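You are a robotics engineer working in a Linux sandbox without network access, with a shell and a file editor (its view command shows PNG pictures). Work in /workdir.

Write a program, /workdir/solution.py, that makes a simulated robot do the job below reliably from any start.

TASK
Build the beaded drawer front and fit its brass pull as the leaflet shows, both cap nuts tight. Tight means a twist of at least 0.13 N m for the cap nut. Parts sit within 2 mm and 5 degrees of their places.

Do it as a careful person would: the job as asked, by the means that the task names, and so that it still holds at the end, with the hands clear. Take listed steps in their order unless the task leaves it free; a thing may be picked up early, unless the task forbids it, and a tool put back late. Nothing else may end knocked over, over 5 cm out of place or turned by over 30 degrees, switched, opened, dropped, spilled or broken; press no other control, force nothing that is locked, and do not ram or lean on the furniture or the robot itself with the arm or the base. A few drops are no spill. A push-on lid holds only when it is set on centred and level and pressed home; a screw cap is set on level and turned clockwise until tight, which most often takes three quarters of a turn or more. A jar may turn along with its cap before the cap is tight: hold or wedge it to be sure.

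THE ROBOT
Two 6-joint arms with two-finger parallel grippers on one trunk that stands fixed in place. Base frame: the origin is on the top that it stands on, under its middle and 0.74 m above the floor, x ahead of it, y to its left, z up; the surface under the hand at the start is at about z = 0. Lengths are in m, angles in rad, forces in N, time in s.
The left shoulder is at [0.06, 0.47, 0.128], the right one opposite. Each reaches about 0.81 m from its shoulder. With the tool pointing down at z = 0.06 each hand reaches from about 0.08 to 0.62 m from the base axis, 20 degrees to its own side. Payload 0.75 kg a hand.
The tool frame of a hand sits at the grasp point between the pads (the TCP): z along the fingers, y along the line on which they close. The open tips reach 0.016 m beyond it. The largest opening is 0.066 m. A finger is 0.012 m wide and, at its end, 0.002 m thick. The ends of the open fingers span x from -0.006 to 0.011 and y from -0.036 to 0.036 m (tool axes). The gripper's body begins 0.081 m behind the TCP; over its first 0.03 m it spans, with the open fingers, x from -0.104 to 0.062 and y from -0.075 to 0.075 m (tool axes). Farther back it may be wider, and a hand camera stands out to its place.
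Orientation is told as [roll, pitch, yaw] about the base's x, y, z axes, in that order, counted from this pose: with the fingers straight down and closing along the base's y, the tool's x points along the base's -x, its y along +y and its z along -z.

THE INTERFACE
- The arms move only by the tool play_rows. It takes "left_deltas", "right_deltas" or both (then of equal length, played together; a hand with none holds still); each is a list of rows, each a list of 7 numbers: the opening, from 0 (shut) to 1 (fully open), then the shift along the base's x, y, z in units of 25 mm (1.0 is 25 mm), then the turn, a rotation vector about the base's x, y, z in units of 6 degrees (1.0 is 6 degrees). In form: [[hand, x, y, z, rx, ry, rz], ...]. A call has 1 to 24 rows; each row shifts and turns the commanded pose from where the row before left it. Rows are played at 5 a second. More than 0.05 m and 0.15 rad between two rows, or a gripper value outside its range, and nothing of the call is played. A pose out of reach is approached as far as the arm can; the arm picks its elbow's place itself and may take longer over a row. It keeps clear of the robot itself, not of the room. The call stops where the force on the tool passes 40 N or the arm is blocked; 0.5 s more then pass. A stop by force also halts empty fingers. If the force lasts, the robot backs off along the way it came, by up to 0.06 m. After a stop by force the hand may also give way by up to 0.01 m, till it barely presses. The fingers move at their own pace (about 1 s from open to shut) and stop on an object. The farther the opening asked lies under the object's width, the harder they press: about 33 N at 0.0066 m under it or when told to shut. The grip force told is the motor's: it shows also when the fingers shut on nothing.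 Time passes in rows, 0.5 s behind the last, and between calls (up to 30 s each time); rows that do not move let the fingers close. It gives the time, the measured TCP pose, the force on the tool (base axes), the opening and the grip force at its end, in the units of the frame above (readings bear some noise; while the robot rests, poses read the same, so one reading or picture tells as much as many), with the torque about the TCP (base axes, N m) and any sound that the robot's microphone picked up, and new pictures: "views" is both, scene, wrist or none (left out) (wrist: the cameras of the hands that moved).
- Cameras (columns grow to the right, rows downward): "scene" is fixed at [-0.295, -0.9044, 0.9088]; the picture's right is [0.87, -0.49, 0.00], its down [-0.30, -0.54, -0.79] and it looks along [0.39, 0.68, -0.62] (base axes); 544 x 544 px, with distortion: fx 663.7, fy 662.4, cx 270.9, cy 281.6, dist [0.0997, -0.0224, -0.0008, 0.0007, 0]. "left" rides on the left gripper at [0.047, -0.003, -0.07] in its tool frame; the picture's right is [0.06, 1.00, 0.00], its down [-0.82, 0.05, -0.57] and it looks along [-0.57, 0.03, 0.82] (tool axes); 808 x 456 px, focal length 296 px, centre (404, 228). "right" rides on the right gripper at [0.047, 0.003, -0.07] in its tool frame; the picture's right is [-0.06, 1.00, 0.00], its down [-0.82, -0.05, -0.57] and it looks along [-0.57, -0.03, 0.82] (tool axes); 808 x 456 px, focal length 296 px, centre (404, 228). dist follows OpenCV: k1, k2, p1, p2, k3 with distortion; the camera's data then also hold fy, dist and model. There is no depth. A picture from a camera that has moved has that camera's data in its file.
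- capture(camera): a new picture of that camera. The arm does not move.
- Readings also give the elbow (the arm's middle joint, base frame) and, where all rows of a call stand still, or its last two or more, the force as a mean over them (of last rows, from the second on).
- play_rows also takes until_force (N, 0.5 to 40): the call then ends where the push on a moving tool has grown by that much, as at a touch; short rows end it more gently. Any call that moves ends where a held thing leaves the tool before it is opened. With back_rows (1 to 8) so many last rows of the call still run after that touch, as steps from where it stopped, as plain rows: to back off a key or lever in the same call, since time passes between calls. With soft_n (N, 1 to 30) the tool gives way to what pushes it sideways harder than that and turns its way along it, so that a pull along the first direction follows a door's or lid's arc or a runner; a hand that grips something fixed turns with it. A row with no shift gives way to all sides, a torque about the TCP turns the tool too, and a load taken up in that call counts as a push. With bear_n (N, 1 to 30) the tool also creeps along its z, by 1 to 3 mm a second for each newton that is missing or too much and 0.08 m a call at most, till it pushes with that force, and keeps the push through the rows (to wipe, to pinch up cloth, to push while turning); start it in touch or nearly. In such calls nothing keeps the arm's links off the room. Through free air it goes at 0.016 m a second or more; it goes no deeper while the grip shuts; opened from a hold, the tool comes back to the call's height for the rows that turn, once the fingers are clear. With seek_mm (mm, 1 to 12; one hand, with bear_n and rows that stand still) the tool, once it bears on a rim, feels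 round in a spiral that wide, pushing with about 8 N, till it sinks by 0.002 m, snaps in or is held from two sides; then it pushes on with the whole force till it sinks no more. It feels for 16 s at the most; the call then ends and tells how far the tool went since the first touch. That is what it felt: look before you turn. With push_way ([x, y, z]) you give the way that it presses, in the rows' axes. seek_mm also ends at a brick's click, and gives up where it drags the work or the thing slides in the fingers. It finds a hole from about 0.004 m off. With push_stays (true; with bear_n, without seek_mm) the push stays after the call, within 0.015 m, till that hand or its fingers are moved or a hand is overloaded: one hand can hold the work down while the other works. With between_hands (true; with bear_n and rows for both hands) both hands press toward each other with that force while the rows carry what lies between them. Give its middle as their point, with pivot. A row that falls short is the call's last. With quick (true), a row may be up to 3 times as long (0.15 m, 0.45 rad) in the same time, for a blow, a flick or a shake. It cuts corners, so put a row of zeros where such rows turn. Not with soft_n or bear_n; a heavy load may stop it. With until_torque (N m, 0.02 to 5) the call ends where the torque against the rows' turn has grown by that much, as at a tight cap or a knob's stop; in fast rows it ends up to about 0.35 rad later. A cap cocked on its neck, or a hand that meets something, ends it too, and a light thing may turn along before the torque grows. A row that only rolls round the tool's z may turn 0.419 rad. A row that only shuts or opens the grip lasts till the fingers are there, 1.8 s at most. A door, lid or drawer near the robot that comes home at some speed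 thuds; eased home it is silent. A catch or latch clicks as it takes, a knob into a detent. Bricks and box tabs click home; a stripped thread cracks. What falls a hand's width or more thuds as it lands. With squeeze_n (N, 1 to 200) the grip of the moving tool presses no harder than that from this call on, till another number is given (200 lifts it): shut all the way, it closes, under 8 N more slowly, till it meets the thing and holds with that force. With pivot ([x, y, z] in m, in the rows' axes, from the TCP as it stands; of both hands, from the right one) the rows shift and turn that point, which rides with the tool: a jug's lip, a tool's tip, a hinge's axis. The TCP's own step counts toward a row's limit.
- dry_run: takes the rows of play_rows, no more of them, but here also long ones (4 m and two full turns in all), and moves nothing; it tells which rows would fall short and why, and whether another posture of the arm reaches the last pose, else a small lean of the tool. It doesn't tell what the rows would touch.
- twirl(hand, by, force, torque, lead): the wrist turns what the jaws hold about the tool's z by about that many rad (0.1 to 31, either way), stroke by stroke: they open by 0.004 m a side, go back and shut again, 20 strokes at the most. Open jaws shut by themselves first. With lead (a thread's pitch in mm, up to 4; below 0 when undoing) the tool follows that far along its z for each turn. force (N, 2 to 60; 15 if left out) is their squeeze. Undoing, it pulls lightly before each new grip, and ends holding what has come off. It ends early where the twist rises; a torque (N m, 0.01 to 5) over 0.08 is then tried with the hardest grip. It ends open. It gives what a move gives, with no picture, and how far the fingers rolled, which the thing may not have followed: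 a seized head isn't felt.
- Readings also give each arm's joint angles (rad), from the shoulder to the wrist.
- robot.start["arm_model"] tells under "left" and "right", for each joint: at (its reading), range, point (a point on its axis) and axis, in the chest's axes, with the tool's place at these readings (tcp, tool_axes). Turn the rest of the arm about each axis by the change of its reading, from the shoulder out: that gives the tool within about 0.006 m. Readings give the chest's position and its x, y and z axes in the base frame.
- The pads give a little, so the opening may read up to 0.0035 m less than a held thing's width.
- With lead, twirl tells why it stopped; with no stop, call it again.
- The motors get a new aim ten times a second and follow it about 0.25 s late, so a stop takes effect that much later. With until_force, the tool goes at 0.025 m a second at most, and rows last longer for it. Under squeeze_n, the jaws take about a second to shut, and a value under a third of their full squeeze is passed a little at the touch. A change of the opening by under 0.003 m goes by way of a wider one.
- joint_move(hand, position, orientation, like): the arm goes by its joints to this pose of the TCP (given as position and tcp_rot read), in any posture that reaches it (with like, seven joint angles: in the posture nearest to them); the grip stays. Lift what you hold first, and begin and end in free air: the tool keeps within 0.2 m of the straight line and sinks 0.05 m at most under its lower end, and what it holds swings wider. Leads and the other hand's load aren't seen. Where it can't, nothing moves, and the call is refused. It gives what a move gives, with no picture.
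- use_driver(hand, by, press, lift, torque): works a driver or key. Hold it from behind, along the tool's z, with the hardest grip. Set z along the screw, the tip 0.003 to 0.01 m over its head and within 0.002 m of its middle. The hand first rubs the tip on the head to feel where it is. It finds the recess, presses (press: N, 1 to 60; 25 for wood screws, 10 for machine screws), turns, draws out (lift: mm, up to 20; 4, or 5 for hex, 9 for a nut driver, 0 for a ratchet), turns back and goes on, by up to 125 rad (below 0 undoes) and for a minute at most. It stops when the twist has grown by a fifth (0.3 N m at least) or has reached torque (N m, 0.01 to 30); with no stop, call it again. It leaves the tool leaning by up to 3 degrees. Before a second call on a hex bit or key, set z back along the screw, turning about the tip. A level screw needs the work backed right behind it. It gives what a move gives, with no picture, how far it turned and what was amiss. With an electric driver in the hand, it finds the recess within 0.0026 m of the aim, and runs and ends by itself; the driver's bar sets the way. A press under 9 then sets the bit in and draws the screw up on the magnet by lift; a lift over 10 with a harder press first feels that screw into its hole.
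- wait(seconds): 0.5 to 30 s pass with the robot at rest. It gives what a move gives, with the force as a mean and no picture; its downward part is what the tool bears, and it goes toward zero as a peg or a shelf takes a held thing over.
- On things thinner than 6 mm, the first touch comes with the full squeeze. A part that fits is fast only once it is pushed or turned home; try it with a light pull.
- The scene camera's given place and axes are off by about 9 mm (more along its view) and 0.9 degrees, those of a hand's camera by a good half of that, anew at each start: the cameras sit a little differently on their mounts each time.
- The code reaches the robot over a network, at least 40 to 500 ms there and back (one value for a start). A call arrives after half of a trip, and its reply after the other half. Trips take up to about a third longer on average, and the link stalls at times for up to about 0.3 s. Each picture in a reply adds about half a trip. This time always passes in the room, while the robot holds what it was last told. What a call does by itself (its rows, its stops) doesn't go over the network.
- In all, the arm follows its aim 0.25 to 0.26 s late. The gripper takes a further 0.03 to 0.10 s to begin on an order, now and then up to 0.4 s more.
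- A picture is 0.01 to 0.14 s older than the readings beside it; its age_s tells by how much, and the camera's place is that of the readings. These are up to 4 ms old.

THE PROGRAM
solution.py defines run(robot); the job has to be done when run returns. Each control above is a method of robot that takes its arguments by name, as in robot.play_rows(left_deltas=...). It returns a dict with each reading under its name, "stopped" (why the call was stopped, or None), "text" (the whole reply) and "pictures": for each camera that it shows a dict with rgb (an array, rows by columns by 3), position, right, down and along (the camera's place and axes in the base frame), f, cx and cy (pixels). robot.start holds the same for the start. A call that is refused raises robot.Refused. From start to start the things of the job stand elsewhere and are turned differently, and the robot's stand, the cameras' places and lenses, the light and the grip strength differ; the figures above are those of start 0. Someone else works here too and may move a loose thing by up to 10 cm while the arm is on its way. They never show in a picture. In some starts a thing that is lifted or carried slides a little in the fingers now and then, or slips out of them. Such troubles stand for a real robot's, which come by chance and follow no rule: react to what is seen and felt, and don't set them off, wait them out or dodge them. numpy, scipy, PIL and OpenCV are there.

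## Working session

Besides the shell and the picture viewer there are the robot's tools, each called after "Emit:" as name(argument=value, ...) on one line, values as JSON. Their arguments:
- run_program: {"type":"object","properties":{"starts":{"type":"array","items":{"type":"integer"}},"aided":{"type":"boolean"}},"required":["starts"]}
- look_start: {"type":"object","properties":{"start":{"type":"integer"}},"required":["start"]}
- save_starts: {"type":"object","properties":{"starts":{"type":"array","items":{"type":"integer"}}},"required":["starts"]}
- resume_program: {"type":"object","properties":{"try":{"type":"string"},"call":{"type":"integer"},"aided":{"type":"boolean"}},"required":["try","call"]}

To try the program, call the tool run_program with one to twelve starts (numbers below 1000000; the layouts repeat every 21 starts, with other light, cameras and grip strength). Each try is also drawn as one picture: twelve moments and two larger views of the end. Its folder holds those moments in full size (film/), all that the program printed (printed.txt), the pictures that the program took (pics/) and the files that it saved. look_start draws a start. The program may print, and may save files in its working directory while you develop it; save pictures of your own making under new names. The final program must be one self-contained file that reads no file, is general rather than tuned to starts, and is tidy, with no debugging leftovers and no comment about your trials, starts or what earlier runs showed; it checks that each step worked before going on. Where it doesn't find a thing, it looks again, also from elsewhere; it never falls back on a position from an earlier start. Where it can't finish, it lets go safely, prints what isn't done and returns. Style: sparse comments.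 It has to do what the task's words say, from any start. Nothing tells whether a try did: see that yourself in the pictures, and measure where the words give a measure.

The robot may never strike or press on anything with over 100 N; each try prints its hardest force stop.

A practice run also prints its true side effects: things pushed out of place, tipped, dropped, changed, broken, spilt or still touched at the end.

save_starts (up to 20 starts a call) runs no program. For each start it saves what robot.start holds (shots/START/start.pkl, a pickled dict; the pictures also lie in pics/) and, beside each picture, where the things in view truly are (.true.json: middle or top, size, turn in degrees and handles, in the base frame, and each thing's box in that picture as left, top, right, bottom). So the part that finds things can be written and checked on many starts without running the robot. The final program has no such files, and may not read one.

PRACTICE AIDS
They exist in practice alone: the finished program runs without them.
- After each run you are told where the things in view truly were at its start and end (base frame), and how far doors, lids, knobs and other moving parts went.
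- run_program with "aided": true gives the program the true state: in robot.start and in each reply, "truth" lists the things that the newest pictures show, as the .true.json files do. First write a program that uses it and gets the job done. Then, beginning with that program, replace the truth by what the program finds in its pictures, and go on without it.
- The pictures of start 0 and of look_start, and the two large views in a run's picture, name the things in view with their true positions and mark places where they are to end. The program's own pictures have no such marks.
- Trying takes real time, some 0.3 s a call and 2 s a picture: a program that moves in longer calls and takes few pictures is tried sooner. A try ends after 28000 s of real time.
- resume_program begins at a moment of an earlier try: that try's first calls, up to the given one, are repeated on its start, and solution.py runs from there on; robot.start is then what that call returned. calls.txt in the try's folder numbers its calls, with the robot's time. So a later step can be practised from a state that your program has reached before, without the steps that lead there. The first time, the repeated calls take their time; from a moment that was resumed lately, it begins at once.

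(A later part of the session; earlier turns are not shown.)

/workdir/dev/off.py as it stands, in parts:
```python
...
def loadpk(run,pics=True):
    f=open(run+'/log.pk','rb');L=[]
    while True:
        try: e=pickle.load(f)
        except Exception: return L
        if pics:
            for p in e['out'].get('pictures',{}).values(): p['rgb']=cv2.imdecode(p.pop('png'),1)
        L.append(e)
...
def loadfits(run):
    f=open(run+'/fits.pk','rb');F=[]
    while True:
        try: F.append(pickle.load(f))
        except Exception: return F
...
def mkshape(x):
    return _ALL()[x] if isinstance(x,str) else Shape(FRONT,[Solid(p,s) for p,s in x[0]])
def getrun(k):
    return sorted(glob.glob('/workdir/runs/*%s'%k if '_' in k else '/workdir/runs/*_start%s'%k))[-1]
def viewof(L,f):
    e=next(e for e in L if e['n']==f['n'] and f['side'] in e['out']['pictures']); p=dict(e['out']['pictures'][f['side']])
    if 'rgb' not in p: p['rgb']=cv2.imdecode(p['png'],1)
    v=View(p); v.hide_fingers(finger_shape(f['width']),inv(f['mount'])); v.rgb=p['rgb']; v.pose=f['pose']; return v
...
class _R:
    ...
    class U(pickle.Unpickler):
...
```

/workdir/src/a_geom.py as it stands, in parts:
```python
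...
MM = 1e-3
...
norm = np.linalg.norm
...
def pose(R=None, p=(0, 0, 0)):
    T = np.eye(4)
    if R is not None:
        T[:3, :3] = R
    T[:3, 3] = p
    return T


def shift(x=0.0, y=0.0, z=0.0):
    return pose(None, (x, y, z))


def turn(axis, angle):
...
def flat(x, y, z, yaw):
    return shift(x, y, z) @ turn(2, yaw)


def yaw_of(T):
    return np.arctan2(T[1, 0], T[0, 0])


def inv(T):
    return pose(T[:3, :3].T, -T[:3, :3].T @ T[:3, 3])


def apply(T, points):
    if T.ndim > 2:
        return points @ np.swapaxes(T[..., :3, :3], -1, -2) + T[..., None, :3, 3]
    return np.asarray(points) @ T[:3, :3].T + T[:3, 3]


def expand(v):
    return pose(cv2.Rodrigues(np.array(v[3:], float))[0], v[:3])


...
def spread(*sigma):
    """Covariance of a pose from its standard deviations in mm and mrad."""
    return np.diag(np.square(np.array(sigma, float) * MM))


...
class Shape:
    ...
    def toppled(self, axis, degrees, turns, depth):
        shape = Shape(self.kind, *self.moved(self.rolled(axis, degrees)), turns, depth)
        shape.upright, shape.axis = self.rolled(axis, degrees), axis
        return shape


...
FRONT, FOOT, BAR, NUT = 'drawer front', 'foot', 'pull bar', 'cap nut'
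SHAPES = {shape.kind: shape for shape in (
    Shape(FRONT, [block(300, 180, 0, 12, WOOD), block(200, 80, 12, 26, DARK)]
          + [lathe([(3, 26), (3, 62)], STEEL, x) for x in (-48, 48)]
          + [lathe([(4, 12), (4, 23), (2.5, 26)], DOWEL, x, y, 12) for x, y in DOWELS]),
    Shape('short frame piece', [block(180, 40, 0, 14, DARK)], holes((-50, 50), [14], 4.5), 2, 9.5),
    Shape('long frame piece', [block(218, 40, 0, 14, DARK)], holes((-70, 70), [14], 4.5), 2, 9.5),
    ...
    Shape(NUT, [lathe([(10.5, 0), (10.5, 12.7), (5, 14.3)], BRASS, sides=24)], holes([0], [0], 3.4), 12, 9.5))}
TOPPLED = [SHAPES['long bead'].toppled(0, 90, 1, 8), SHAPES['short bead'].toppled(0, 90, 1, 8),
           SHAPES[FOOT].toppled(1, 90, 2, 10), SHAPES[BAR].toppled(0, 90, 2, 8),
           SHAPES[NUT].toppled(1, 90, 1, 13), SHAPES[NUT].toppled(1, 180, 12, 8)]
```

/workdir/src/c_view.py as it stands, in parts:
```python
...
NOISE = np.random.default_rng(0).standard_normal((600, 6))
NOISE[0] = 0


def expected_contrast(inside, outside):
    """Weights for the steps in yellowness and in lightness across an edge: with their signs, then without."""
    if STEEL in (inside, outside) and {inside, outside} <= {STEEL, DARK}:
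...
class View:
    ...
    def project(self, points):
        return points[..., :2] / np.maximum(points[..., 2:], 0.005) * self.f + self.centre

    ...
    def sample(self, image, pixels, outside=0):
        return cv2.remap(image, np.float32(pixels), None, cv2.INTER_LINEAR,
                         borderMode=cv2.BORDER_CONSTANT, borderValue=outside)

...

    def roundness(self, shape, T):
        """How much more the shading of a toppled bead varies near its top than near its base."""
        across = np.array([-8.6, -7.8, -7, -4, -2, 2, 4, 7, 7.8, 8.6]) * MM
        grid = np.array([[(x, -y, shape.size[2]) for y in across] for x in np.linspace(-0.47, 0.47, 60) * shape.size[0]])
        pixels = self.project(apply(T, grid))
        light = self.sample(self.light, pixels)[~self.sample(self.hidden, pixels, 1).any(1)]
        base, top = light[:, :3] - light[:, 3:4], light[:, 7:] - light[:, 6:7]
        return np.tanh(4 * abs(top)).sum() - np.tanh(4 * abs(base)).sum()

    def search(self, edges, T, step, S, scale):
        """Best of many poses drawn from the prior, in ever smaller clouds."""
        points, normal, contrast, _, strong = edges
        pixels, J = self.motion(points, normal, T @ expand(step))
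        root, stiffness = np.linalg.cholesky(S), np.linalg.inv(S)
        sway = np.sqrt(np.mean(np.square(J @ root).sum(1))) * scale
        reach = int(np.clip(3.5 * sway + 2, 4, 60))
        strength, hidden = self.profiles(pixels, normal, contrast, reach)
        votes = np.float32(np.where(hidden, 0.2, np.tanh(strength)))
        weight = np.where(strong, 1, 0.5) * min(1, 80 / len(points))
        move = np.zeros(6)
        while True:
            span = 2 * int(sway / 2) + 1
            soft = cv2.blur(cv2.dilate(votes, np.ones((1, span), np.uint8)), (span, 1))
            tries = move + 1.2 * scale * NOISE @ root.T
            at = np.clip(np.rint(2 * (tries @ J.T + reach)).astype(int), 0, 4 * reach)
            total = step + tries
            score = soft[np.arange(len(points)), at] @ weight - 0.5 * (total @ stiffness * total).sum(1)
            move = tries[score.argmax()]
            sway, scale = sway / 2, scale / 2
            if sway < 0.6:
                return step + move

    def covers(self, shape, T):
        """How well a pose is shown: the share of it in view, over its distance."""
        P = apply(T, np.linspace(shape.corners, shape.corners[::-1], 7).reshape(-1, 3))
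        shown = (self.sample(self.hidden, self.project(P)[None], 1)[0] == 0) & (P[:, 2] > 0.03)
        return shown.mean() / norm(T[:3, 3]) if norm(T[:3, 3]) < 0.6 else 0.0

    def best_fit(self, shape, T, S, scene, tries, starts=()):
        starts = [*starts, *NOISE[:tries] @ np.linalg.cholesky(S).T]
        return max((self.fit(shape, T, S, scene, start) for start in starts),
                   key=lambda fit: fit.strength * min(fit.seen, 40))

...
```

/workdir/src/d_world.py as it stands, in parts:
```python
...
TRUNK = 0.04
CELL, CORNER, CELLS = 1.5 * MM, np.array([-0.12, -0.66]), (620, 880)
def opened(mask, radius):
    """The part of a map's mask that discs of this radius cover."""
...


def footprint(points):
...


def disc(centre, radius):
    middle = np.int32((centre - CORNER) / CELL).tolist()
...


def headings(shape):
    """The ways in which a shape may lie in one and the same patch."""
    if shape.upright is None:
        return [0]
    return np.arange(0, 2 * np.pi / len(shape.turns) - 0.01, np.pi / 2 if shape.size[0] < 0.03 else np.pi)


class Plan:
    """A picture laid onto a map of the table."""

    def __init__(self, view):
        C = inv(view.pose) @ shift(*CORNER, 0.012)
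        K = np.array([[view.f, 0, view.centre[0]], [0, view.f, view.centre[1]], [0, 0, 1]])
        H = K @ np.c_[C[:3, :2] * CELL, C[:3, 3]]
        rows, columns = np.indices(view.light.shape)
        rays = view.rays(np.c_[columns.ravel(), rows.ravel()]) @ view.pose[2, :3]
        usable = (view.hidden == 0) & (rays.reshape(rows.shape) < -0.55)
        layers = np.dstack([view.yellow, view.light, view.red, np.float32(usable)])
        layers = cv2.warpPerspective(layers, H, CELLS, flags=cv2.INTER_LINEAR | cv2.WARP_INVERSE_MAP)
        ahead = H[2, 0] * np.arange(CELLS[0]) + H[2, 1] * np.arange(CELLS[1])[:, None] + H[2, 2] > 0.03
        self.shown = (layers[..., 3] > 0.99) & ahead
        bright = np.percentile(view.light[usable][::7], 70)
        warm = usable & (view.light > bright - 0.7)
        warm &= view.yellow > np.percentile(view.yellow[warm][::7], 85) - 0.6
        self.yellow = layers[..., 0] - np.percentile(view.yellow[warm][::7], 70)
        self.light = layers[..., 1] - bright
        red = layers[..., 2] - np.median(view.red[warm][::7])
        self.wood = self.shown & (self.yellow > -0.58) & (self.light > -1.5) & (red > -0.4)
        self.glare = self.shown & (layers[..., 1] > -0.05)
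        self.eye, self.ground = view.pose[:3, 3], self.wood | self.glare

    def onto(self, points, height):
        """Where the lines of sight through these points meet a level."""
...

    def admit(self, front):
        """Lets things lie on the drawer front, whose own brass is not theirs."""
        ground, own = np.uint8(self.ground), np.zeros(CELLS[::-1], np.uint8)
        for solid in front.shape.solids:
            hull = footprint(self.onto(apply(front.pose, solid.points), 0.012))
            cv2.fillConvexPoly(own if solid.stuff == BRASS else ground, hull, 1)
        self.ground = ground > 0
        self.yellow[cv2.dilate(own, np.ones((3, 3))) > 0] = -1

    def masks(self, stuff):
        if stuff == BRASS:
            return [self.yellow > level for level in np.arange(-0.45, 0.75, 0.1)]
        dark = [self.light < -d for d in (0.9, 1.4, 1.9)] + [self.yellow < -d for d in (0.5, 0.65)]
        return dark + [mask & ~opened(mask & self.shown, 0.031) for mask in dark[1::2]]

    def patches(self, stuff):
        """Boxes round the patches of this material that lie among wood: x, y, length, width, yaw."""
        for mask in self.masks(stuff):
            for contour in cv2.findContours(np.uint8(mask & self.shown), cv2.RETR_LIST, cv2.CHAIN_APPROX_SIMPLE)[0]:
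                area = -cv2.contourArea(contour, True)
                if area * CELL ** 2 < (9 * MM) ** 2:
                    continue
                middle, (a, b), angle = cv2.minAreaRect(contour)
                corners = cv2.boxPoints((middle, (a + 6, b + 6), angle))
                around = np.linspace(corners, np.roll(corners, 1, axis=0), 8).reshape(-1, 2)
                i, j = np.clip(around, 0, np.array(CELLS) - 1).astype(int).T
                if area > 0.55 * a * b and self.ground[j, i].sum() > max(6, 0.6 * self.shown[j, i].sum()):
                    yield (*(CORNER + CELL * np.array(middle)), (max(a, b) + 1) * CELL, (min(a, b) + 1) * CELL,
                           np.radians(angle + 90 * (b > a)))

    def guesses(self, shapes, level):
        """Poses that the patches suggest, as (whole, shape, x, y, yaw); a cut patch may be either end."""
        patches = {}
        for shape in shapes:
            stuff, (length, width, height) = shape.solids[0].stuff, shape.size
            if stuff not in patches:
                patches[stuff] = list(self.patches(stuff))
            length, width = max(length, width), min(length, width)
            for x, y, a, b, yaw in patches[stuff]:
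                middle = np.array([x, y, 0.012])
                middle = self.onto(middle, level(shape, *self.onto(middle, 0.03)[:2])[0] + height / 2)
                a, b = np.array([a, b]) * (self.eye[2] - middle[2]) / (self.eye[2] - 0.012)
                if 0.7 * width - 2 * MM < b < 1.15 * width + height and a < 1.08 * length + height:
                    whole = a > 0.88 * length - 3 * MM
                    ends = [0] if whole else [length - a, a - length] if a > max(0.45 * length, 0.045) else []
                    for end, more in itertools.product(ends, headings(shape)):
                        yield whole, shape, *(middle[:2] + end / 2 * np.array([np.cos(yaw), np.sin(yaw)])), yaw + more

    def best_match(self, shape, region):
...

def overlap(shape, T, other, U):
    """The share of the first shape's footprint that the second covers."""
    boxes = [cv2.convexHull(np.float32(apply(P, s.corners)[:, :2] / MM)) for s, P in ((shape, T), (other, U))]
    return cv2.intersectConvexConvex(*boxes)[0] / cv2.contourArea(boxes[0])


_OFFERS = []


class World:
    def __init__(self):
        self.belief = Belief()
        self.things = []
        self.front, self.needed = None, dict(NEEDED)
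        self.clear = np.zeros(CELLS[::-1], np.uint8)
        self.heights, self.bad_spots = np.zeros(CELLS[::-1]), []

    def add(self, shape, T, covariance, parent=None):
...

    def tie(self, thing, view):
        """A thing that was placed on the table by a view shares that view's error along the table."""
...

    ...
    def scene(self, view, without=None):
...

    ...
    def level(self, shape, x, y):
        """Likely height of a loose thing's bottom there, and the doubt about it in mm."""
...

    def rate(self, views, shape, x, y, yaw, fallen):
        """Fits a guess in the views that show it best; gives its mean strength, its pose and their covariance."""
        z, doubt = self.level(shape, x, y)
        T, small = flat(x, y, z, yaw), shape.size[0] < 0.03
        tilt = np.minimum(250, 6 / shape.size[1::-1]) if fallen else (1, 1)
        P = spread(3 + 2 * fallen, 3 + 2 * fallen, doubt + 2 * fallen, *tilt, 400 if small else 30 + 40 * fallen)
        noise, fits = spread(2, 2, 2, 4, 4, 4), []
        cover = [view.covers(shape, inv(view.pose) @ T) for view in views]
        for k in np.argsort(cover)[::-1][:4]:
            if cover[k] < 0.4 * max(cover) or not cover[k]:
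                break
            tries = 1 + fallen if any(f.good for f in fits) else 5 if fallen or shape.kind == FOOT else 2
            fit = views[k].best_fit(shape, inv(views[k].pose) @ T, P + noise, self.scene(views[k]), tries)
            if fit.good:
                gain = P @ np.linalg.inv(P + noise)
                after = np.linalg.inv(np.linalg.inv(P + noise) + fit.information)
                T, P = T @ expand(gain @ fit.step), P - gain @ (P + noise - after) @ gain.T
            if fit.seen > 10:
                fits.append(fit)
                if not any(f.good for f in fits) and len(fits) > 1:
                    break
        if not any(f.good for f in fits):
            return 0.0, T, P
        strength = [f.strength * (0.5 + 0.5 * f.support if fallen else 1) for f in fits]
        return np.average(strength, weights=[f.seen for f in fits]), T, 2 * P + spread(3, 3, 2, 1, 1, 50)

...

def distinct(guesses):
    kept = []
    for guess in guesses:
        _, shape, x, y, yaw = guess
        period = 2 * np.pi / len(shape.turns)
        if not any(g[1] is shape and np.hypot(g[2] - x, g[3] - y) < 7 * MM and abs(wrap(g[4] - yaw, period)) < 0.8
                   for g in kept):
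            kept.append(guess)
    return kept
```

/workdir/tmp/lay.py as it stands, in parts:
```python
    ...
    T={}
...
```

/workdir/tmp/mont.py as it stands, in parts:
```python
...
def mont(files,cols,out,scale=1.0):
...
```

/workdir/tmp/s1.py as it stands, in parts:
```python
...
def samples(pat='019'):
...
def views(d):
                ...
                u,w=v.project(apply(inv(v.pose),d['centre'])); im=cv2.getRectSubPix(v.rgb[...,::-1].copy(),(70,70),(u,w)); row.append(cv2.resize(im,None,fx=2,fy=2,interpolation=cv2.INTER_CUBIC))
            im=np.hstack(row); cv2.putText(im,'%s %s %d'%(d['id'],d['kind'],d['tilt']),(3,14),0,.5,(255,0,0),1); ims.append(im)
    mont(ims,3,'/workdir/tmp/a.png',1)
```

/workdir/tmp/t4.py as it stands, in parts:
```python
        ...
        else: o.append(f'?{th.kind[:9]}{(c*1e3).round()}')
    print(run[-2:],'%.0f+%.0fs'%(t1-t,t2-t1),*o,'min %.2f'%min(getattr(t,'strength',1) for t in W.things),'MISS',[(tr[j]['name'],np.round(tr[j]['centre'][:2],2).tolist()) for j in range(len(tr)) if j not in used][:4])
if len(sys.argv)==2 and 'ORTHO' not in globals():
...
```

View /workdir/tmp/a.png

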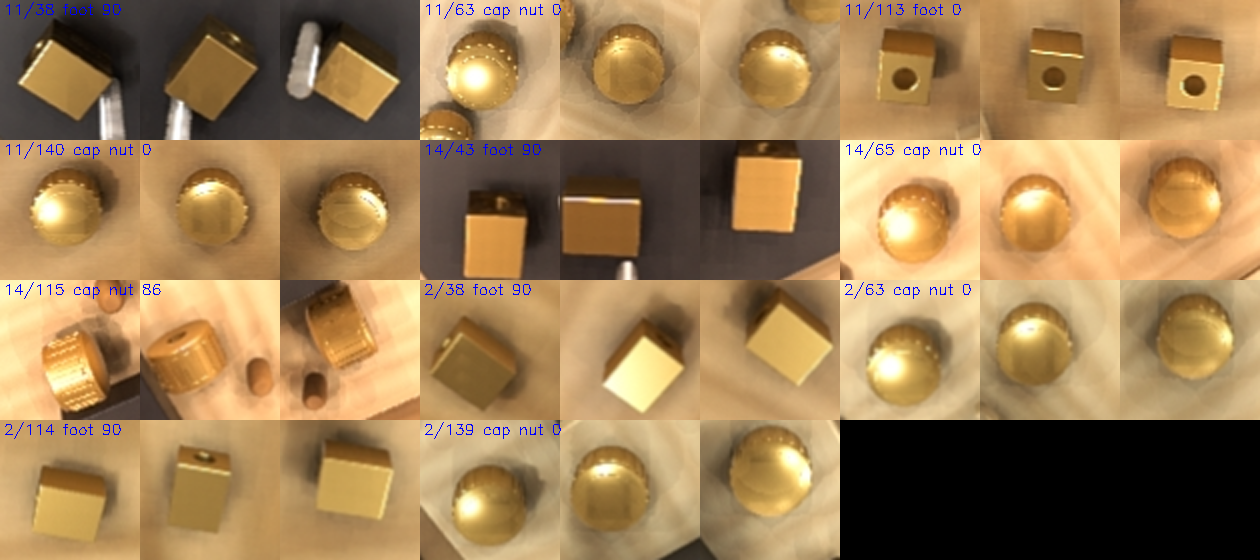

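```bash
cd /workdir; cat > tmp/s2.py <<'EOF'
exec(open('/workdir/tmp/s1.py').read())
ims=[]
for d in samples():
    if 'bead' not in d['kind']: continue
    job,hi,lo=views(d); row=[]
    for v in lo:
        u,w=v.project(apply(inv(v.pose),d['centre'])); row.append(cv2.getRectSubPix(v.rgb[...,::-1].copy(),(230,170),(u,w)))
    im=np.hstack(row); cv2.putText(im,'%s %s %d'%(d['id'],d['kind'],d['tilt']),(3,14),0,.5,(255,0,0),1); ims.append(im)
mont(ims,2,'/workdir/tmp/a.png',1)
EOF
export OMP_NUM_THREADS=1; python tmp/s2.py
```

```text
(no output)
```

View /workdir/tmp/a.png

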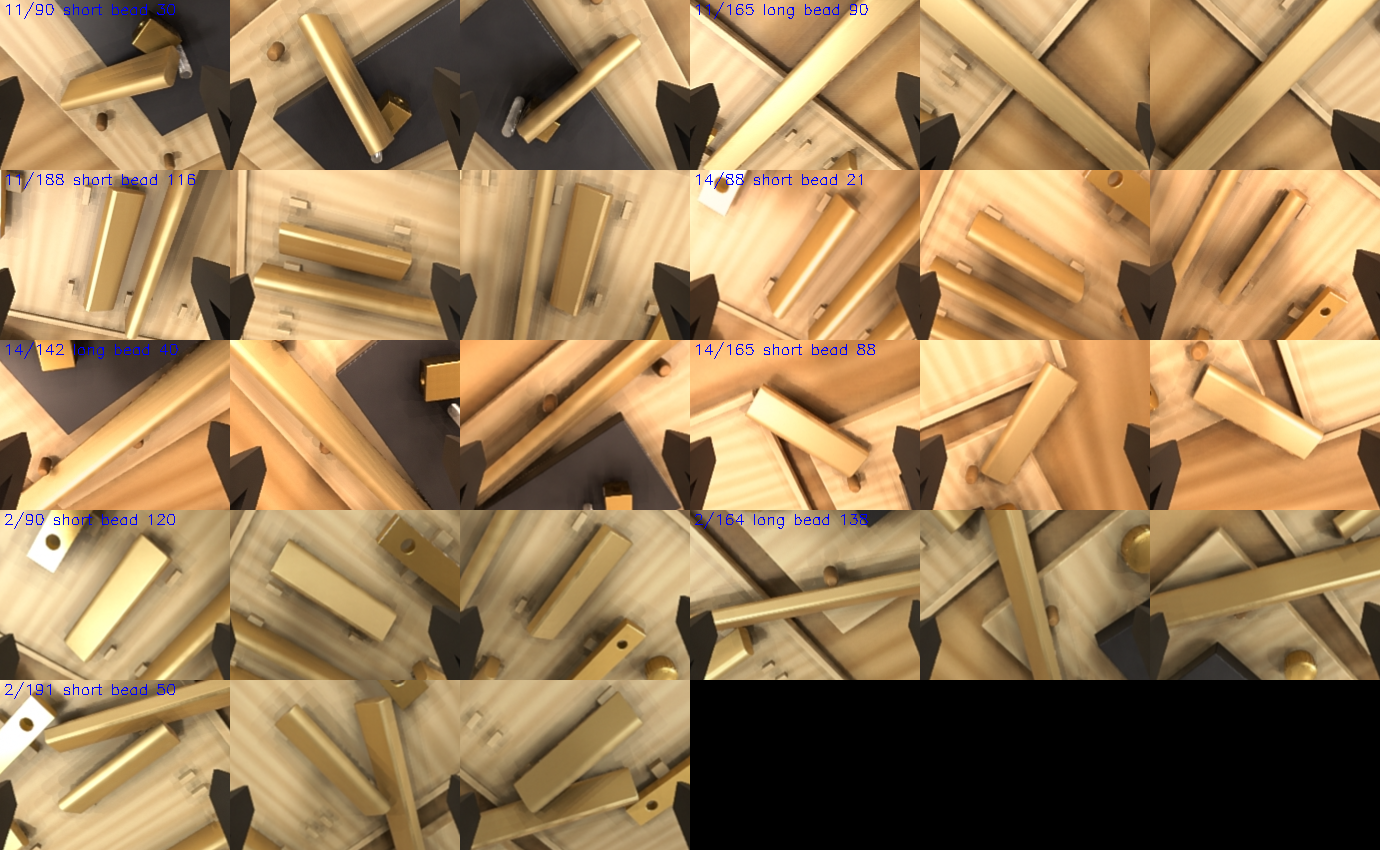

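```bash
cd /workdir; python - <<'EOF'
p='/workdir/src/c_view.py'; s=open(p).read()
a=s.index("    def roundness(self"); b=s.index("    def search(self")
s=s[:a]+'''    def roundness(self, shape, T):
        """Positive if the shading says that a bead's round side is where this pose has it."""
        T = T if shape.upright is None else T @ shape.upright
        eye, total = inv(T)[:3, 3], 0.0
        along = np.linspace(-0.46, 0.46, 50)[:, None, None] * (shape.size[0], 0, 0)
        for end, (normal, section) in itertools.product((1, -1), BEAD_BANDS):
            points = along + (np.array(section) * (0, 1, end) + (0, 0, 11)) * MM
            sight = eye - points[:, 0]
            pixels = self.project(apply(T, points))
            shown = ~self.sample(self.hidden, pixels, 1).any(1) & (sight @ normal * (end if normal[2] else 1)
                                                                   > 0.55 * norm(sight, axis=1))
            swing = np.ptp(self.sample(self.light, pixels), axis=1)[shown]
            total += end * np.tanh(swing / 0.1 - 1).sum()
        return total

    def hollowness(self, shape, T):
        """How clearly the picture shows each hole that faces the camera, from -1 to 1, summed."""
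        total, shifts = 0.0, np.array(list(itertools.product(np.arange(-2, 2.1, 0.5), repeat=2)))
        for ring in shape.rings:
            ring = apply(T, ring[1:])
            middle = ring.mean(0)
            outward = middle - apply(T, shape.solids[0].centre)
            facing = -outward @ middle / norm(outward) / norm(middle)
            if facing > 0.25 and not self.sample(self.hidden, self.project(ring)[None], 1).any():
                inner, outer = (self.sample(self.light, shifts[:, None] + self.project(middle + f * (ring - middle)))
                                for f in (0.7, 1.3))
                total += facing * np.tanh(np.median(outer - inner, axis=1).max() / 0.15 - 1)
        return total

'''+s[b:]
s=s.replace("""NOISE[0] = 0
""","""NOISE[0] = 0
# bands of a bead's section, in mm from its middle, that are flat at its base and curved at its top
BEAD_BANDS = [((0, 0, 1), [(0, y, 10.8) for y in (-2.2, -1, 0, 1, 2.2)])] + [
    ((0, side, 0), [(0, 4.3 * side, z) for z in (5, 6.5, 7.5, 8.5)]) for side in (-1, 1)]
""")
open(p,'w').write(s)
EOF
cat > tmp/s3.py <<'EOF'
exec(open('/workdir/tmp/s1.py').read())
def rate2(self,views,shape,T,P):
    noise=spread(1,1,1,2,2,2); P0=P
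    for rnd in range(2):
        fits=[]
        if rnd: P=4*P
        for v in views:
            fit=v.best_fit(shape,inv(v.pose)@T,P+noise,self.scene(v),1 if rnd or any(f.good for f in fits) else 4)
            fit.T=inv(v.pose)@T@expand(fit.step)
            if fit.good:
                gain=P@np.linalg.inv(P+noise); after=np.linalg.inv(np.linalg.inv(P+noise)+fit.information)
                T,P=T@expand(gain@fit.step),P-gain@(P+noise-after)@gain.T
            fits.append(fit)
    return fits,T,P
def test(d):
    job,hi,lo=views(d); W=job.world; kind=d['kind']; out=['%s %s tilt %d'%(d['id'],kind,d['tilt'])]
    c=np.array(d['centre'])+[.002,-.002,.002]; yaw=np.radians(d['yaw'])+.04; H=[]
    up=SHAPES[kind]
    if 'bead' in kind:
        H=[(up,flat(*c,yaw)@turn(0,np.radians(r))@shift(z=-.011),'r%d'%r,spread(3,3,4,250,6/up.size[0],50)) for r in (0,45,90,135)]
    elif kind in(FOOT,NUT):
        for k,sh in enumerate([up]+[s for s in TOPPLED if s.kind==kind]):
            for y in np.arange(0,2*np.pi/len(sh.turns)-.01,np.pi/4): H.append((sh,flat(*c,y)@shift(z=-sh.size[2]/2),'s%d/%d'%(k,np.degrees(y)),spread(3,3,3,80,80,300)))
    res=[]; t=time.time()
    for sh,T,name,P in H:
        fits,T,P=rate2(W,lo,sh,T,P); w=np.array([f.seen for f in fits])+1e-9
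        st=np.average([f.strength for f in fits],weights=w); su=np.average([f.support for f in fits],weights=w)
        if 'bead' in kind: ex='tilt %.0f rnd %s'%(np.degrees(np.arccos(T[2,2])),[int(v.roundness(sh,f.T)) for v,f in zip(lo,fits)])
        else: ex='hole %.1f'%sum(v.hollowness(sh,f.T) for v,f in zip(lo,fits))
        res.append((st*su,'%s %.2f/%.2f e%.0f %s'%(name,st,su,1e3*norm(apply(T,(0,0,sh.size[2]/2))-d['centre']),ex),name[:2]))
    res.sort(reverse=True); seen=set(); 
    for r in res:
        if r[2] not in seen or 'bead' in kind or (kind==NUT and d['tilt']>50): out.append(r[1]); seen.add(r[2])
    return ' | '.join(out[:5])+' %.0fs'%(time.time()-t)
import multiprocessing as mp
with mp.Pool(2) as p:
    for r in p.imap(test,sorted([d for d in samples() if d['kind']!=BAR],key=lambda d:d['kind'])): print(r)
EOF
export OMP_NUM_THREADS=1; python tmp/s3.py
```

```text
11/63 cap nut tilt 0 | s0/0 0.80/0.93 e2 hole 0.0 | s2/0 0.77/0.92 e2 hole -2.0 | s1/180 0.57/0.73 e4 hole 0.0 1s
11/140 cap nut tilt 0 | s0/0 0.77/0.94 e1 hole 0.0 | s2/0 0.72/0.90 e1 hole -1.5 | s1/225 0.57/0.73 e2 hole 0.0 1s
14/65 cap nut tilt 0 | s0/0 0.80/0.93 e5 hole 0.0 | s2/0 0.77/0.90 e5 hole -1.6 | s1/135 0.59/0.80 e4 hole 0.0 1s
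14/115 cap nut tilt 86 | s1/90 0.77/0.93 e7 hole 0.3 | s1/135 0.77/0.93 e7 hole 0.3 | s1/315 0.73/0.89 e7 hole 0.0 | s1/270 0.70/0.89 e7 hole 0.0 1s
2/63 cap nut tilt 0 | s0/0 0.79/0.94 e5 hole 0.0 | s2/0 0.75/0.92 e5 hole -1.9 | s1/135 0.59/0.79 e4 hole 0.0 1s
2/139 cap nut tilt 0 | s0/0 0.78/0.96 e6 hole 0.0 | s2/0 0.74/0.92 e5 hole -0.9 | s1/180 0.57/0.73 e5 hole 0.0 1s
11/38 foot tilt 90 | s1/45 0.79/0.86 e1 hole 0.2 | s0/0 0.62/0.63 e2 hole -1.0 1s
11/113 foot tilt 0 | s0/0 0.85/0.99 e2 hole 2.7 | s1/135 0.63/0.79 e3 hole -0.2 0s
14/43 foot tilt 90 | s1/0 0.83/0.91 e8 hole -0.1 | s0/0 0.67/0.72 e7 hole -1.8 1s
2/38 foot tilt 90 | s1/90 0.80/0.93 e7 hole 0.3 | s0/0 0.57/0.69 e6 hole -2.1 0s
2/114 foot tilt 90 | s1/45 0.80/0.97 e4 hole 0.3 | s0/0 0.36/0.48 e12 hole -1.8 0s
11/165 long bead tilt 90 | r90 0.92/0.92 e2 tilt 90 rnd [23, 24, 66] | r45 0.90/0.89 e1 tilt 87 rnd [-54, 1, 4] | r135 0.88/0.83 e2 tilt 109 rnd [57, 55, 67] | r0 0.58/0.75 e5 tilt 23 rnd [14, -3, 38] 0s
14/142 long bead tilt 40 | r135 0.86/0.97 e6 tilt 140 rnd [28, 10, -37] | r90 0.78/0.89 e8 tilt 113 rnd [-24, -9, -28] | r0 0.78/0.89 e7 tilt 39 rnd [-27, 10, 37] | r45 0.61/0.85 e9 tilt 63 rnd [49, -14, 6] 0s
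2/164 long bead tilt 138 | r45 0.81/0.89 e5 tilt 42 rnd [38, 52, 0] | r0 0.67/0.81 e5 tilt 23 rnd [27, 36, -36] | r90 0.63/0.66 e9 tilt 90 rnd [24, -4, 58] | r135 0.61/0.65 e12 tilt 128 rnd [-16, 28, -31] 0s
11/90 short bead tilt 30 | r0 0.88/0.91 e2 tilt 31 rnd [17, 50, 50] | r135 0.56/0.48 e4 tilt 157 rnd [-34, -35, -50] | r90 0.55/0.48 e4 tilt 48 rnd [45, 47, -22] | r45 0.47/0.37 e2 tilt 71 rnd [0, -15, -31] 1s
11/188 short bead tilt 116 | r45 0.92/0.98 e2 tilt 65 rnd [0, 43, 0] | r90 0.92/0.98 e2 tilt 67 rnd [0, 44, 0] | r135 0.80/0.80 e5 tilt 100 rnd [17, 0, 32] | r0 0.66/0.60 e4 tilt 19 rnd [46, 17, -27] 0s
14/88 short bead tilt 21 | r135 0.87/0.96 e5 tilt 159 rnd [-65, -2, -49] | r0 0.79/0.80 e5 tilt 0 rnd [49, 32, 42] | r45 0.48/0.64 e13 tilt 22 rnd [41, 45, -20] | r90 0.43/0.57 e19 tilt 77 rnd [-11, -15, 17] 0s
14/165 short bead tilt 88 | r45 0.78/0.92 e7 tilt 88 rnd [36, 49, 35] | r90 0.77/0.90 e7 tilt 92 rnd [80, 54, 53] | r135 0.76/0.90 e7 tilt 101 rnd [82, 65, 60] | r0 0.54/0.75 e6 tilt 21 rnd [49, 38, 6] 0s
2/90 short bead tilt 120 | r0 0.84/0.95 e5 tilt 54 rnd [-78, -80, 45] | r90 0.88/0.87 e5 tilt 119 rnd [78, 80, 22] | r135 0.88/0.87 e5 tilt 120 rnd [78, 80, 28] | r45 0.77/0.80 e6 tilt 83 rnd [26, -55, -29] 0s
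2/191 short bead tilt 50 | r90 0.79/0.91 e5 tilt 49 rnd [50, 49, 65] | r45 0.72/0.81 e7 tilt 31 rnd [49, 49, 12] | r0 0.59/0.69 e7 tilt 8 rnd [25, -10, 49] | r135 0.61/0.62 e7 tilt 166 rnd [15, 19, 30] 0s
```

```bash
cd /workdir; cat > tmp/s4.py <<'EOF'
exec(open('/workdir/dev/off.py').read())
ims=[]
for run in ('018_start9','018_start7'):
    run=getrun(run); L=loadpk(run,False); F=loadfits(run); k=0
    for f in F:
        if 'bead' in f['kind'] and f['held'] and f['good']:
            sh=mkshape(f['shape']); v=viewof(L,f); T=f['T']@expand(f['step'])
            lying=sh.upright is not None
            if not lying and k>1: continue
            k+=not lying
            print(f['n'],f['side'],f['kind'],lying,v.roundness(sh,T))
            X,Y=np.meshgrid(np.arange(-40,40,.25)*MM,np.arange(-15,15,.25)*MM); C=apply(inv(T),(0,0,0))
            px=v.project(apply(T,np.dstack([X+np.clip(C[0],-.07,.07)*(sh.size[0]>.1),Y,0*X+sh.size[2]-(0 if lying else .001)]).reshape(-1,3))).reshape(*X.shape,2)
            im=cv2.remap(v.rgb[...,::-1].copy(),np.float32(px),None,cv2.INTER_CUBIC); p=np.median(v.sample(v.light,px)[:,100:220],axis=1)
            g=np.full((120,120,3),255,np.uint8)
            for y in(-11,-8.5,-5,5,8.5,11) if lying else (-4.4,-2.2,2.2,4.4): cv2.line(g,(0,int(60+4*y)),(120,int(60+4*y)),(200,200,200))
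            cv2.polylines(g,[np.int32(np.c_[110+40*(p-p.max()),np.arange(120)])],False,(0,0,255)); ims.append(np.hstack([im,g]))
            if lying: full=v.rgb
mont(ims,2,'/workdir/tmp/a.png',1.5)
EOF
export OMP_NUM_THREADS=1; python tmp/s4.py
```

```text
66 right long bead False 34.999912
107 right long bead True 29.308477
119 left long bead False 26.999985
68 right short bead False 42.93829
313 right short bead True 26.075579
325 left short bead False 45.08365
```

View /workdir/tmp/a.png

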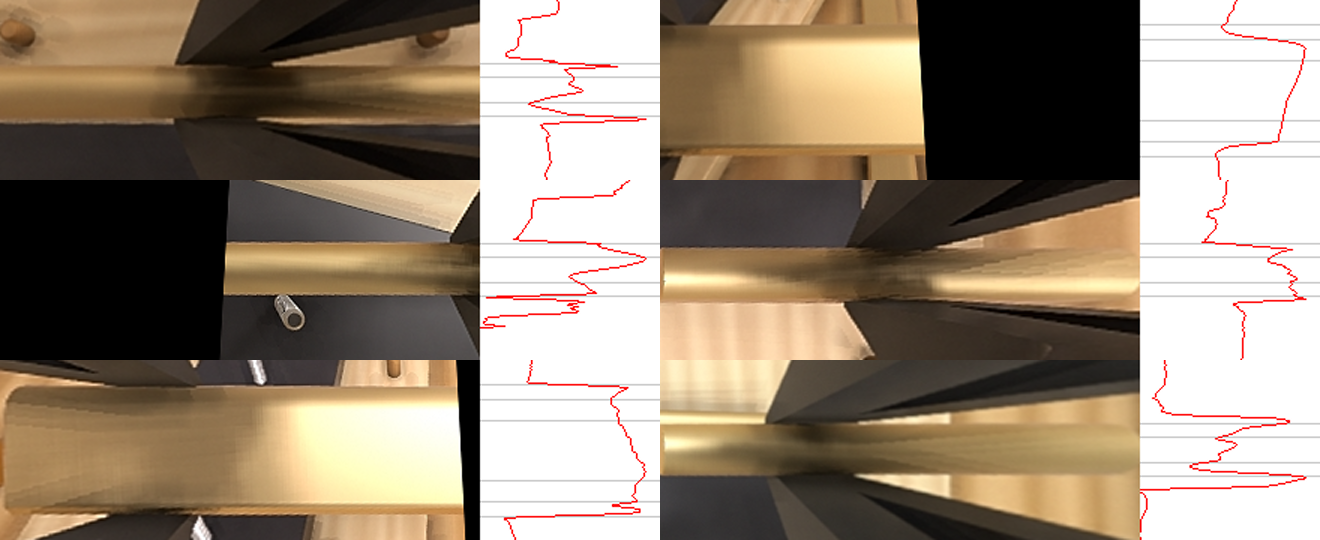

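```bash
cd /workdir; python - <<'EOF'
p='/workdir/src/d_world.py'; s=open(p).read()
a=s.index("    def admit(self, front):"); b=s.index("    def masks(self")
s=s[:a]+'''    def admit(self, things, stuff):
        """Lets a part lie on or against known things, and blots out those of its own material."""
        ground = np.uint8(self.ground)
        for thing in things:
            for solid in thing.shape.solids:
                hull = footprint(self.onto(apply(thing.pose, solid.points), 0.012))
                cv2.fillConvexPoly(ground, hull, 1)
                if solid.stuff == stuff:
                    cv2.polylines(cv2.fillConvexPoly(self.taken, hull, 1), [hull], True, 1, 2)
        self.ground = ground > 0

'''+s[b:]
s=s.replace("""        self.eye, self.ground = view.pose[:3, 3], self.wood | self.glare
""","""        self.eye, self.ground = view.pose[:3, 3], self.wood | self.glare
        self.taken = np.zeros(CELLS[::-1], np.uint8)
""")
s=s.replace("""            for contour in cv2.findContours(np.uint8(mask & self.shown), cv2.RETR_LIST, cv2.CHAIN_APPROX_SIMPLE)[0]:
""","""            mask = np.uint8(mask & self.shown & (self.taken == 0))
            for contour in cv2.findContours(mask, cv2.RETR_LIST, cv2.CHAIN_APPROX_SIMPLE)[0]:
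""")
s=s.replace("""                    for end, more in itertools.product(ends, headings(shape)):
                        yield whole, shape, *(middle[:2] + end / 2 * np.array([np.cos(yaw), np.sin(yaw)])), yaw + more
""","""                    for end in ends:
                        yield whole, shape, *(middle[:2] + end / 2 * np.array([np.cos(yaw), np.sin(yaw)])), yaw
""")
a=s.index("def headings(shape):"); b=s.index("class Plan:")
s=s[:a]+s[b:]
a=s.index("def overlap("); b=s.index("_OFFERS = []")
s=s[:a]+'''def overlap(shape, T, other, U):
    """The share of the smaller footprint that two shapes have in common."""
    boxes = [cv2.convexHull(np.float32(apply(P, s.corners)[:, :2] / MM)) for s, P in ((shape, T), (other, U))]
    return cv2.intersectConvexConvex(*boxes)[0] / min(map(cv2.contourArea, boxes))


def postures(kind):
    return [SHAPES[kind]] + [shape for shape in TOPPLED if shape.kind == kind]


def tumbled(shape):
    """Doubt about the pose of a part that has fallen and may lean on something."""
    length, width, _ = shape.size
    return spread(4, 4, 6, min(250, 8 / width), min(120, 9 / length), np.clip(8 / length, 60, 300))


'''+s[b:]
a=s.index("    def rate(self"); b=s.index("def distinct(")
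s=s[:a]+'''    def rate(self, views, shape, T, P, tries):
        """Fits a guess in the views that show it best; gives its mean strength, its pose and their covariance."""
        noise, fits = spread(1.5, 1.5, 1.5, 3, 3, 3), []
        cover = [view.covers(shape, inv(view.pose) @ T) for view in views]
        for k in np.argsort(cover)[::-1][:4]:
            if cover[k] < 0.4 * max(cover) or not cover[k]:
                break
            tries = 1 if any(f.good for f in fits) else tries
            fit = views[k].best_fit(shape, inv(views[k].pose) @ T, P + noise, self.scene(views[k]), tries)
            if fit.good:
                gain = P @ np.linalg.inv(P + noise)
                after = np.linalg.inv(np.linalg.inv(P + noise) + fit.information)
                T, P = T @ expand(gain @ fit.step), P - gain @ (P + noise - after) @ gain.T
            if fit.seen > 10:
                fits.append(fit)
                if not any(f.good for f in fits) and len(fits) > 1:
                    break
        if not any(f.good for f in fits):
            return 0.0, T, P
        return np.average([f.strength for f in fits], weights=[f.seen for f in fits]), T, P

    def loose(self, kind):
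        return [thing for thing in self.things if thing.kind == kind]

    def missing(self):
        return [kind for kind, count in self.needed.items() if len(self.loose(kind)) < count]

    def occupied(self, shape, T, fallen=False):
        """Whether a known thing is there; a part that has fallen may lie on others."""
        return any(overlap(shape, T, t.shape, t.pose) > 0.5 * fallen for t in self.things
                   if t.parent is None and not (fallen and t.shape.solids[0].stuff != shape.solids[0].stuff))

    def offers(self, views, guesses, fallen=False):
        for _, shape, x, y, yaw in distinct(guesses):
            z, doubt = self.level(shape, x, y)
            T = flat(x, y, z, yaw)
            if np.hypot(x, abs(y) - 0.47) < 0.74 and x < 0.7 and not self.occupied(shape, T, fallen):
                P = tumbled(shape) if fallen else spread(3, 3, doubt, 1, 1, 400 if shape.size[0] < 0.03 else 30)
                yield *self.rate(views, shape, T, P, 5 if fallen or shape.kind == FOOT else 2), shape

    def accept(self, views, shape, T, P):
        thing = self.add(shape, T, 2 * P + spread(3, 3, 2, 1, 1, 50))
        self.tie(thing, max(views, key=lambda view: view.covers(shape, inv(view.pose) @ T)))
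        return thing

    def discover(self, views):
        """Adds the missing parts that stand in these views, and maps the bare wood."""
        guesses = []
        for view in views:
            plan = Plan(view)
            guesses += plan.guesses([SHAPES[kind] for kind in self.missing()], self.level)
            self.clear |= opened(plan.wood, 0.012) & plan.wood
        for whole in (True, False):
            offers = list(self.offers(views, [g for g in guesses if g[0] == whole and g[1].kind in self.missing()]))
            _OFFERS.extend(offers)
            for strength, T, P, shape in sorted(offers, key=lambda o: (0.45 - o[0]) * max(o[3].size[0], 0.025)):
                enough = strength > (0.6 if 'bead' in shape.kind else 0.52)
                if enough and shape.kind in self.missing() and not self.occupied(shape, T):
                    self.accept(views, shape, T, P).strength = strength
        for thing in self.things:
            hull = footprint(apply(thing.pose, thing.shape.corners))
            cv2.polylines(cv2.fillConvexPoly(self.clear, hull, 1), [hull], True, 1, 14)
        self.heights = np.minimum(0.27, 1.8 * CELL * cv2.distanceTransform(1 - self.clear, cv2.DIST_L2, 3))
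        self.heights[disc(np.zeros(2), TRUNK) > 0] = 0.5

    def leads(self, views, kind, near=None):
        """Poses, the likeliest first, at which a part may have come down in any posture."""
        shapes, guesses, leads = postures(kind)[:2], [], []
        for view in views:
            plan = Plan(view)
            plan.admit([t for t in self.things if t.parent is None], shapes[0].solids[0].stuff)
            guesses += plan.guesses(shapes, self.level)

        def away(point):
            return 0 if near is None else norm(point - near[:2, 3])
        if near is not None:
            guesses += [(True, shape, *near[:2, 3], yaw_of(near)) for shape in shapes]
        offers = self.offers(views, [g for g in guesses if away(g[2:4]) < 0.2], True)
        for strength, T, _, shape in sorted(offers, key=lambda o: away(o[1][:2, 3]) - o[0]):
            _OFFERS.append((strength, T, _, shape))
            T = T @ shift(z=shape.size[2] / 2)
            if strength > 0.5 and all(norm(T[:2, 3] - U[:2, 3]) > 0.015 for U in leads):
                leads.append(T)
        return leads

    def examine(self, views, kind, middle):
        """Tries all ways in which a part may lie about this middle, and adds it if one is borne out."""
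        middle, trials, results = flat(*middle[:3, 3], yaw_of(middle)), [], []
        for shape in postures(kind):
            if 'bead' in kind:
                ways = turn(0, np.radians([0, 45] if shape in postures(kind)[:2] else []))
            else:
                ways = turn(2, np.arange(0, 2 * np.pi / len(shape.turns), np.pi / 4) if kind in (FOOT, NUT) else [0])
            trials += [(shape, middle @ way @ shift(z=-shape.size[2] / 2)) for way in ways]
        for shape, T in trials:
            _, T, P = self.rate(views, shape, T, tumbled(shape), 4)
            strength, T, P = self.rate(views, shape, T, 4 * P, 1)
            holes = sum(view.hollowness(shape, inv(view.pose) @ T) for view in views) if kind in (FOOT, NUT) else 0
            results.append((strength + 0.03 * holes, shape, T, P))
        strength, shape, T, P = max(results, key=lambda result: result[0])
        if 'bead' in kind and T[2, 2] < np.sqrt(0.5):
            # it is rolled so far that its other pair of sides is the one to grip
            middle, shape = T @ shift(z=shape.size[2] / 2), postures(kind)[shape is SHAPES[kind]]
            ways = middle @ turn(0, np.radians([-90, 90])) @ shift(z=-shape.size[2] / 2)
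            T = ways[ways[:, 2, 2].argmax()]
        note('  examine', kind, postures(kind).index(shape), '%.2f' % strength, T[:3, 3] * 1e3, 'lean %.0f' % np.degrees(np.arccos(T[2, 2])))
        if strength > 0.66 and not self.occupied(shape, T, True):
            return self.accept(views, shape, T, P + spread(0, 0, 0, 60, 0, 0))


'''+s[b:]
open(p,'w').write(s)
p='/workdir/src/a_geom.py'; s=open(p).read()
a=s.index("TOPPLED = ")
s=s[:a]+'''TOPPLED = [SHAPES[kind].toppled(*way) for kind, *way in (
    ('long bead', 0, 90, 1, 8), ('long bead', 0, 180, 2, 9.5), ('short bead', 0, 90, 1, 8),
    ('short bead', 0, 180, 2, 9.5), (FOOT, 1, 90, 2, 10), (BAR, 0, 90, 2, 8), (NUT, 1, 90, 1, 13), (NUT, 1, 180, 12, 8))]
'''
open(p,'w').write(s)
EOF
cat > tmp/s5.py <<'EOF'
exec(open('/workdir/tmp/s1.py').read())
N=[]
def note(*a): N.append(' '.join(str(x) for x in a))
def test(d):
    job,hi,lo=views(d); W=job.world; kind=d['kind']; t=time.time(); N.clear(); _OFFERS.clear()
    at=np.array(d['at']); L=W.leads(hi,kind,at); t1=time.time()
    e=[1e3*norm(T[:2,3]-d['centre'][:2]) for T in L]
    o='%s %s t%d leads %s n%d best %s'%(d['id'],kind,d['tilt'],np.round(e[:4]).astype(int),len(_OFFERS),np.round([x[0] for x in _OFFERS[:3]],2).tolist())
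    ok=[T for T,x in zip(L,e) if x<25]
    if ok:
        th=W.examine(hi+lo,kind,ok[0]); o+=' '+N[-1].replace('examine '+kind,'')
        if th: o+=' e%.0f'%(1e3*norm(apply(th.pose,(0,0,th.shape.size[2]/2))-d['centre']))
    return o+' %.0f+%.0fs'%(t1-t,time.time()-t1)
import multiprocessing as mp
with mp.Pool(2) as p:
    for r in p.imap(test,sorted(samples(),key=lambda d:d['kind'])): print(r)
EOF
export OMP_NUM_THREADS=1; python tmp/s5.py
```

```text
11/63 cap nut t0 leads [2] n16 best [0.74, 0.69, 0.65]    0 0.78 [ 268.5 -360.1    6.8] lean 2 e2 1+1s
11/140 cap nut t0 leads [  1 133] n28 best [0.77, 0.63, 0.61]    0 0.77 [ 304.9 -113.3    0.8] lean 1 e1 2+1s
14/65 cap nut t0 leads [4] n21 best [0.74, 0.69, 0.57]    0 0.77 [ 217.4 -252.1    7.1] lean 3 e5 1+1s
14/115 cap nut t86 leads [ 61   7 152] n27 best [0.76, 0.65, 0.66]    1 0.79 [251.4   1.2  14.6] lean 6 e8 1+1s
2/63 cap nut t0 leads [5] n10 best [0.74, 0.63, 0.59]    0 0.77 [ 288.  -200.6    7.6] lean 2 e5 1+1s
2/139 cap nut t0 leads [  6 185] n29 best [0.81, 0.81, 0.81]    0 0.78 [334.1   7.4  13.7] lean 3 e6 1+1s
11/38 foot t90 leads [3] n26 best [0.85, 0.75, 0.71]    1 0.81 [356.2   8.4  25.2] lean 1 e1 2+1s
11/113 foot t0 leads [2] n28 best [0.88, 0.73, 0.64]    0 1.02 [138.7 -75.7  -2.3] lean 1 e3 2+0s
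14/43 foot t90 leads [  7 125] n26 best [0.79, 0.79, 0.76]    1 0.81 [299.3  18.8  25.5] lean 1 e8 2+1s
2/38 foot t90 leads [  6 226] n31 best [0.68, 0.68, 0.45]    1 0.78 [199.9 146.3  -1.8] lean 2 e7 2+1s
2/114 foot t90 leads [  4 198] n21 best [0.8, 0.6, 0.61]    1 0.80 [  93.7 -214.8   -2.1] lean 1 e4 1+1s
11/165 long bead t90 leads [1] n2 best [0.87, 0.48]    1 0.92 [ 363.  -168.9    9.8] lean 2 e1 0+1s
14/142 long bead t40 leads [  7 120] n17 best [0.8, 0.7, 0.67]    0 0.87 [357.1  17.2  14. ] lean 41 e7 1+1s
2/164 long bead t138 leads [ 8 44] n11 best [0.75, 0.72, 0.7]    0 0.80 [404.8 -13.9  13.5] lean 41 e6 1+1s
11/215 pull bar t0 leads [  1  34 115] n26 best [0.78, 0.62, 0.61]    0 0.83 [312.1 -95.8  -0.7] lean 1 e1 3+0s
14/190 pull bar t0 leads [  6  20 133 105] n37 best [0.66, 0.65, 0.54]    0 0.72 [ 284.6 -205.5   12.3] lean 1 e6 3+0s
2/214 pull bar t0 leads [  4 128  26 114] n45 best [0.78, 0.77, 0.58]    0 0.75 [ 332.5 -159.1   13.4] lean 1 e4 4+0s
11/90 short bead t30 leads [ 2 18] n57 best [0.72, 0.65, 0.5]    0 0.69 [357.8 -19.3  27.3] lean 25 e4 4+0s
11/188 short bead t116 leads [  2  82 117  99] n22 best [0.9, 0.88, 0.85]    1 0.92 [ 406.1 -360.4    7.4] lean 24 e2 1+0s
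14/88 short bead t21 leads [  1 117] n13 best [0.89, 0.86, 0.57]    0 0.87 [ 340.6 -266.4    5.4] lean 23 e4 1+0s
14/165 short bead t88 leads [263] n8 best [0.49, 0.5, 0.47] 1+0s
2/90 short bead t120 leads [  5 140 172] n19 best [0.87, 0.87, 0.85]    1 0.90 [ 379.5 -219.8    9. ] lean 31 e5 1+0s
2/191 short bead t50 leads [  8 126  24  23] n20 best [0.85, 0.82, 0.93]    1 0.80 [385.4 -95.8  14.3] lean 42 e5 1+0s
```

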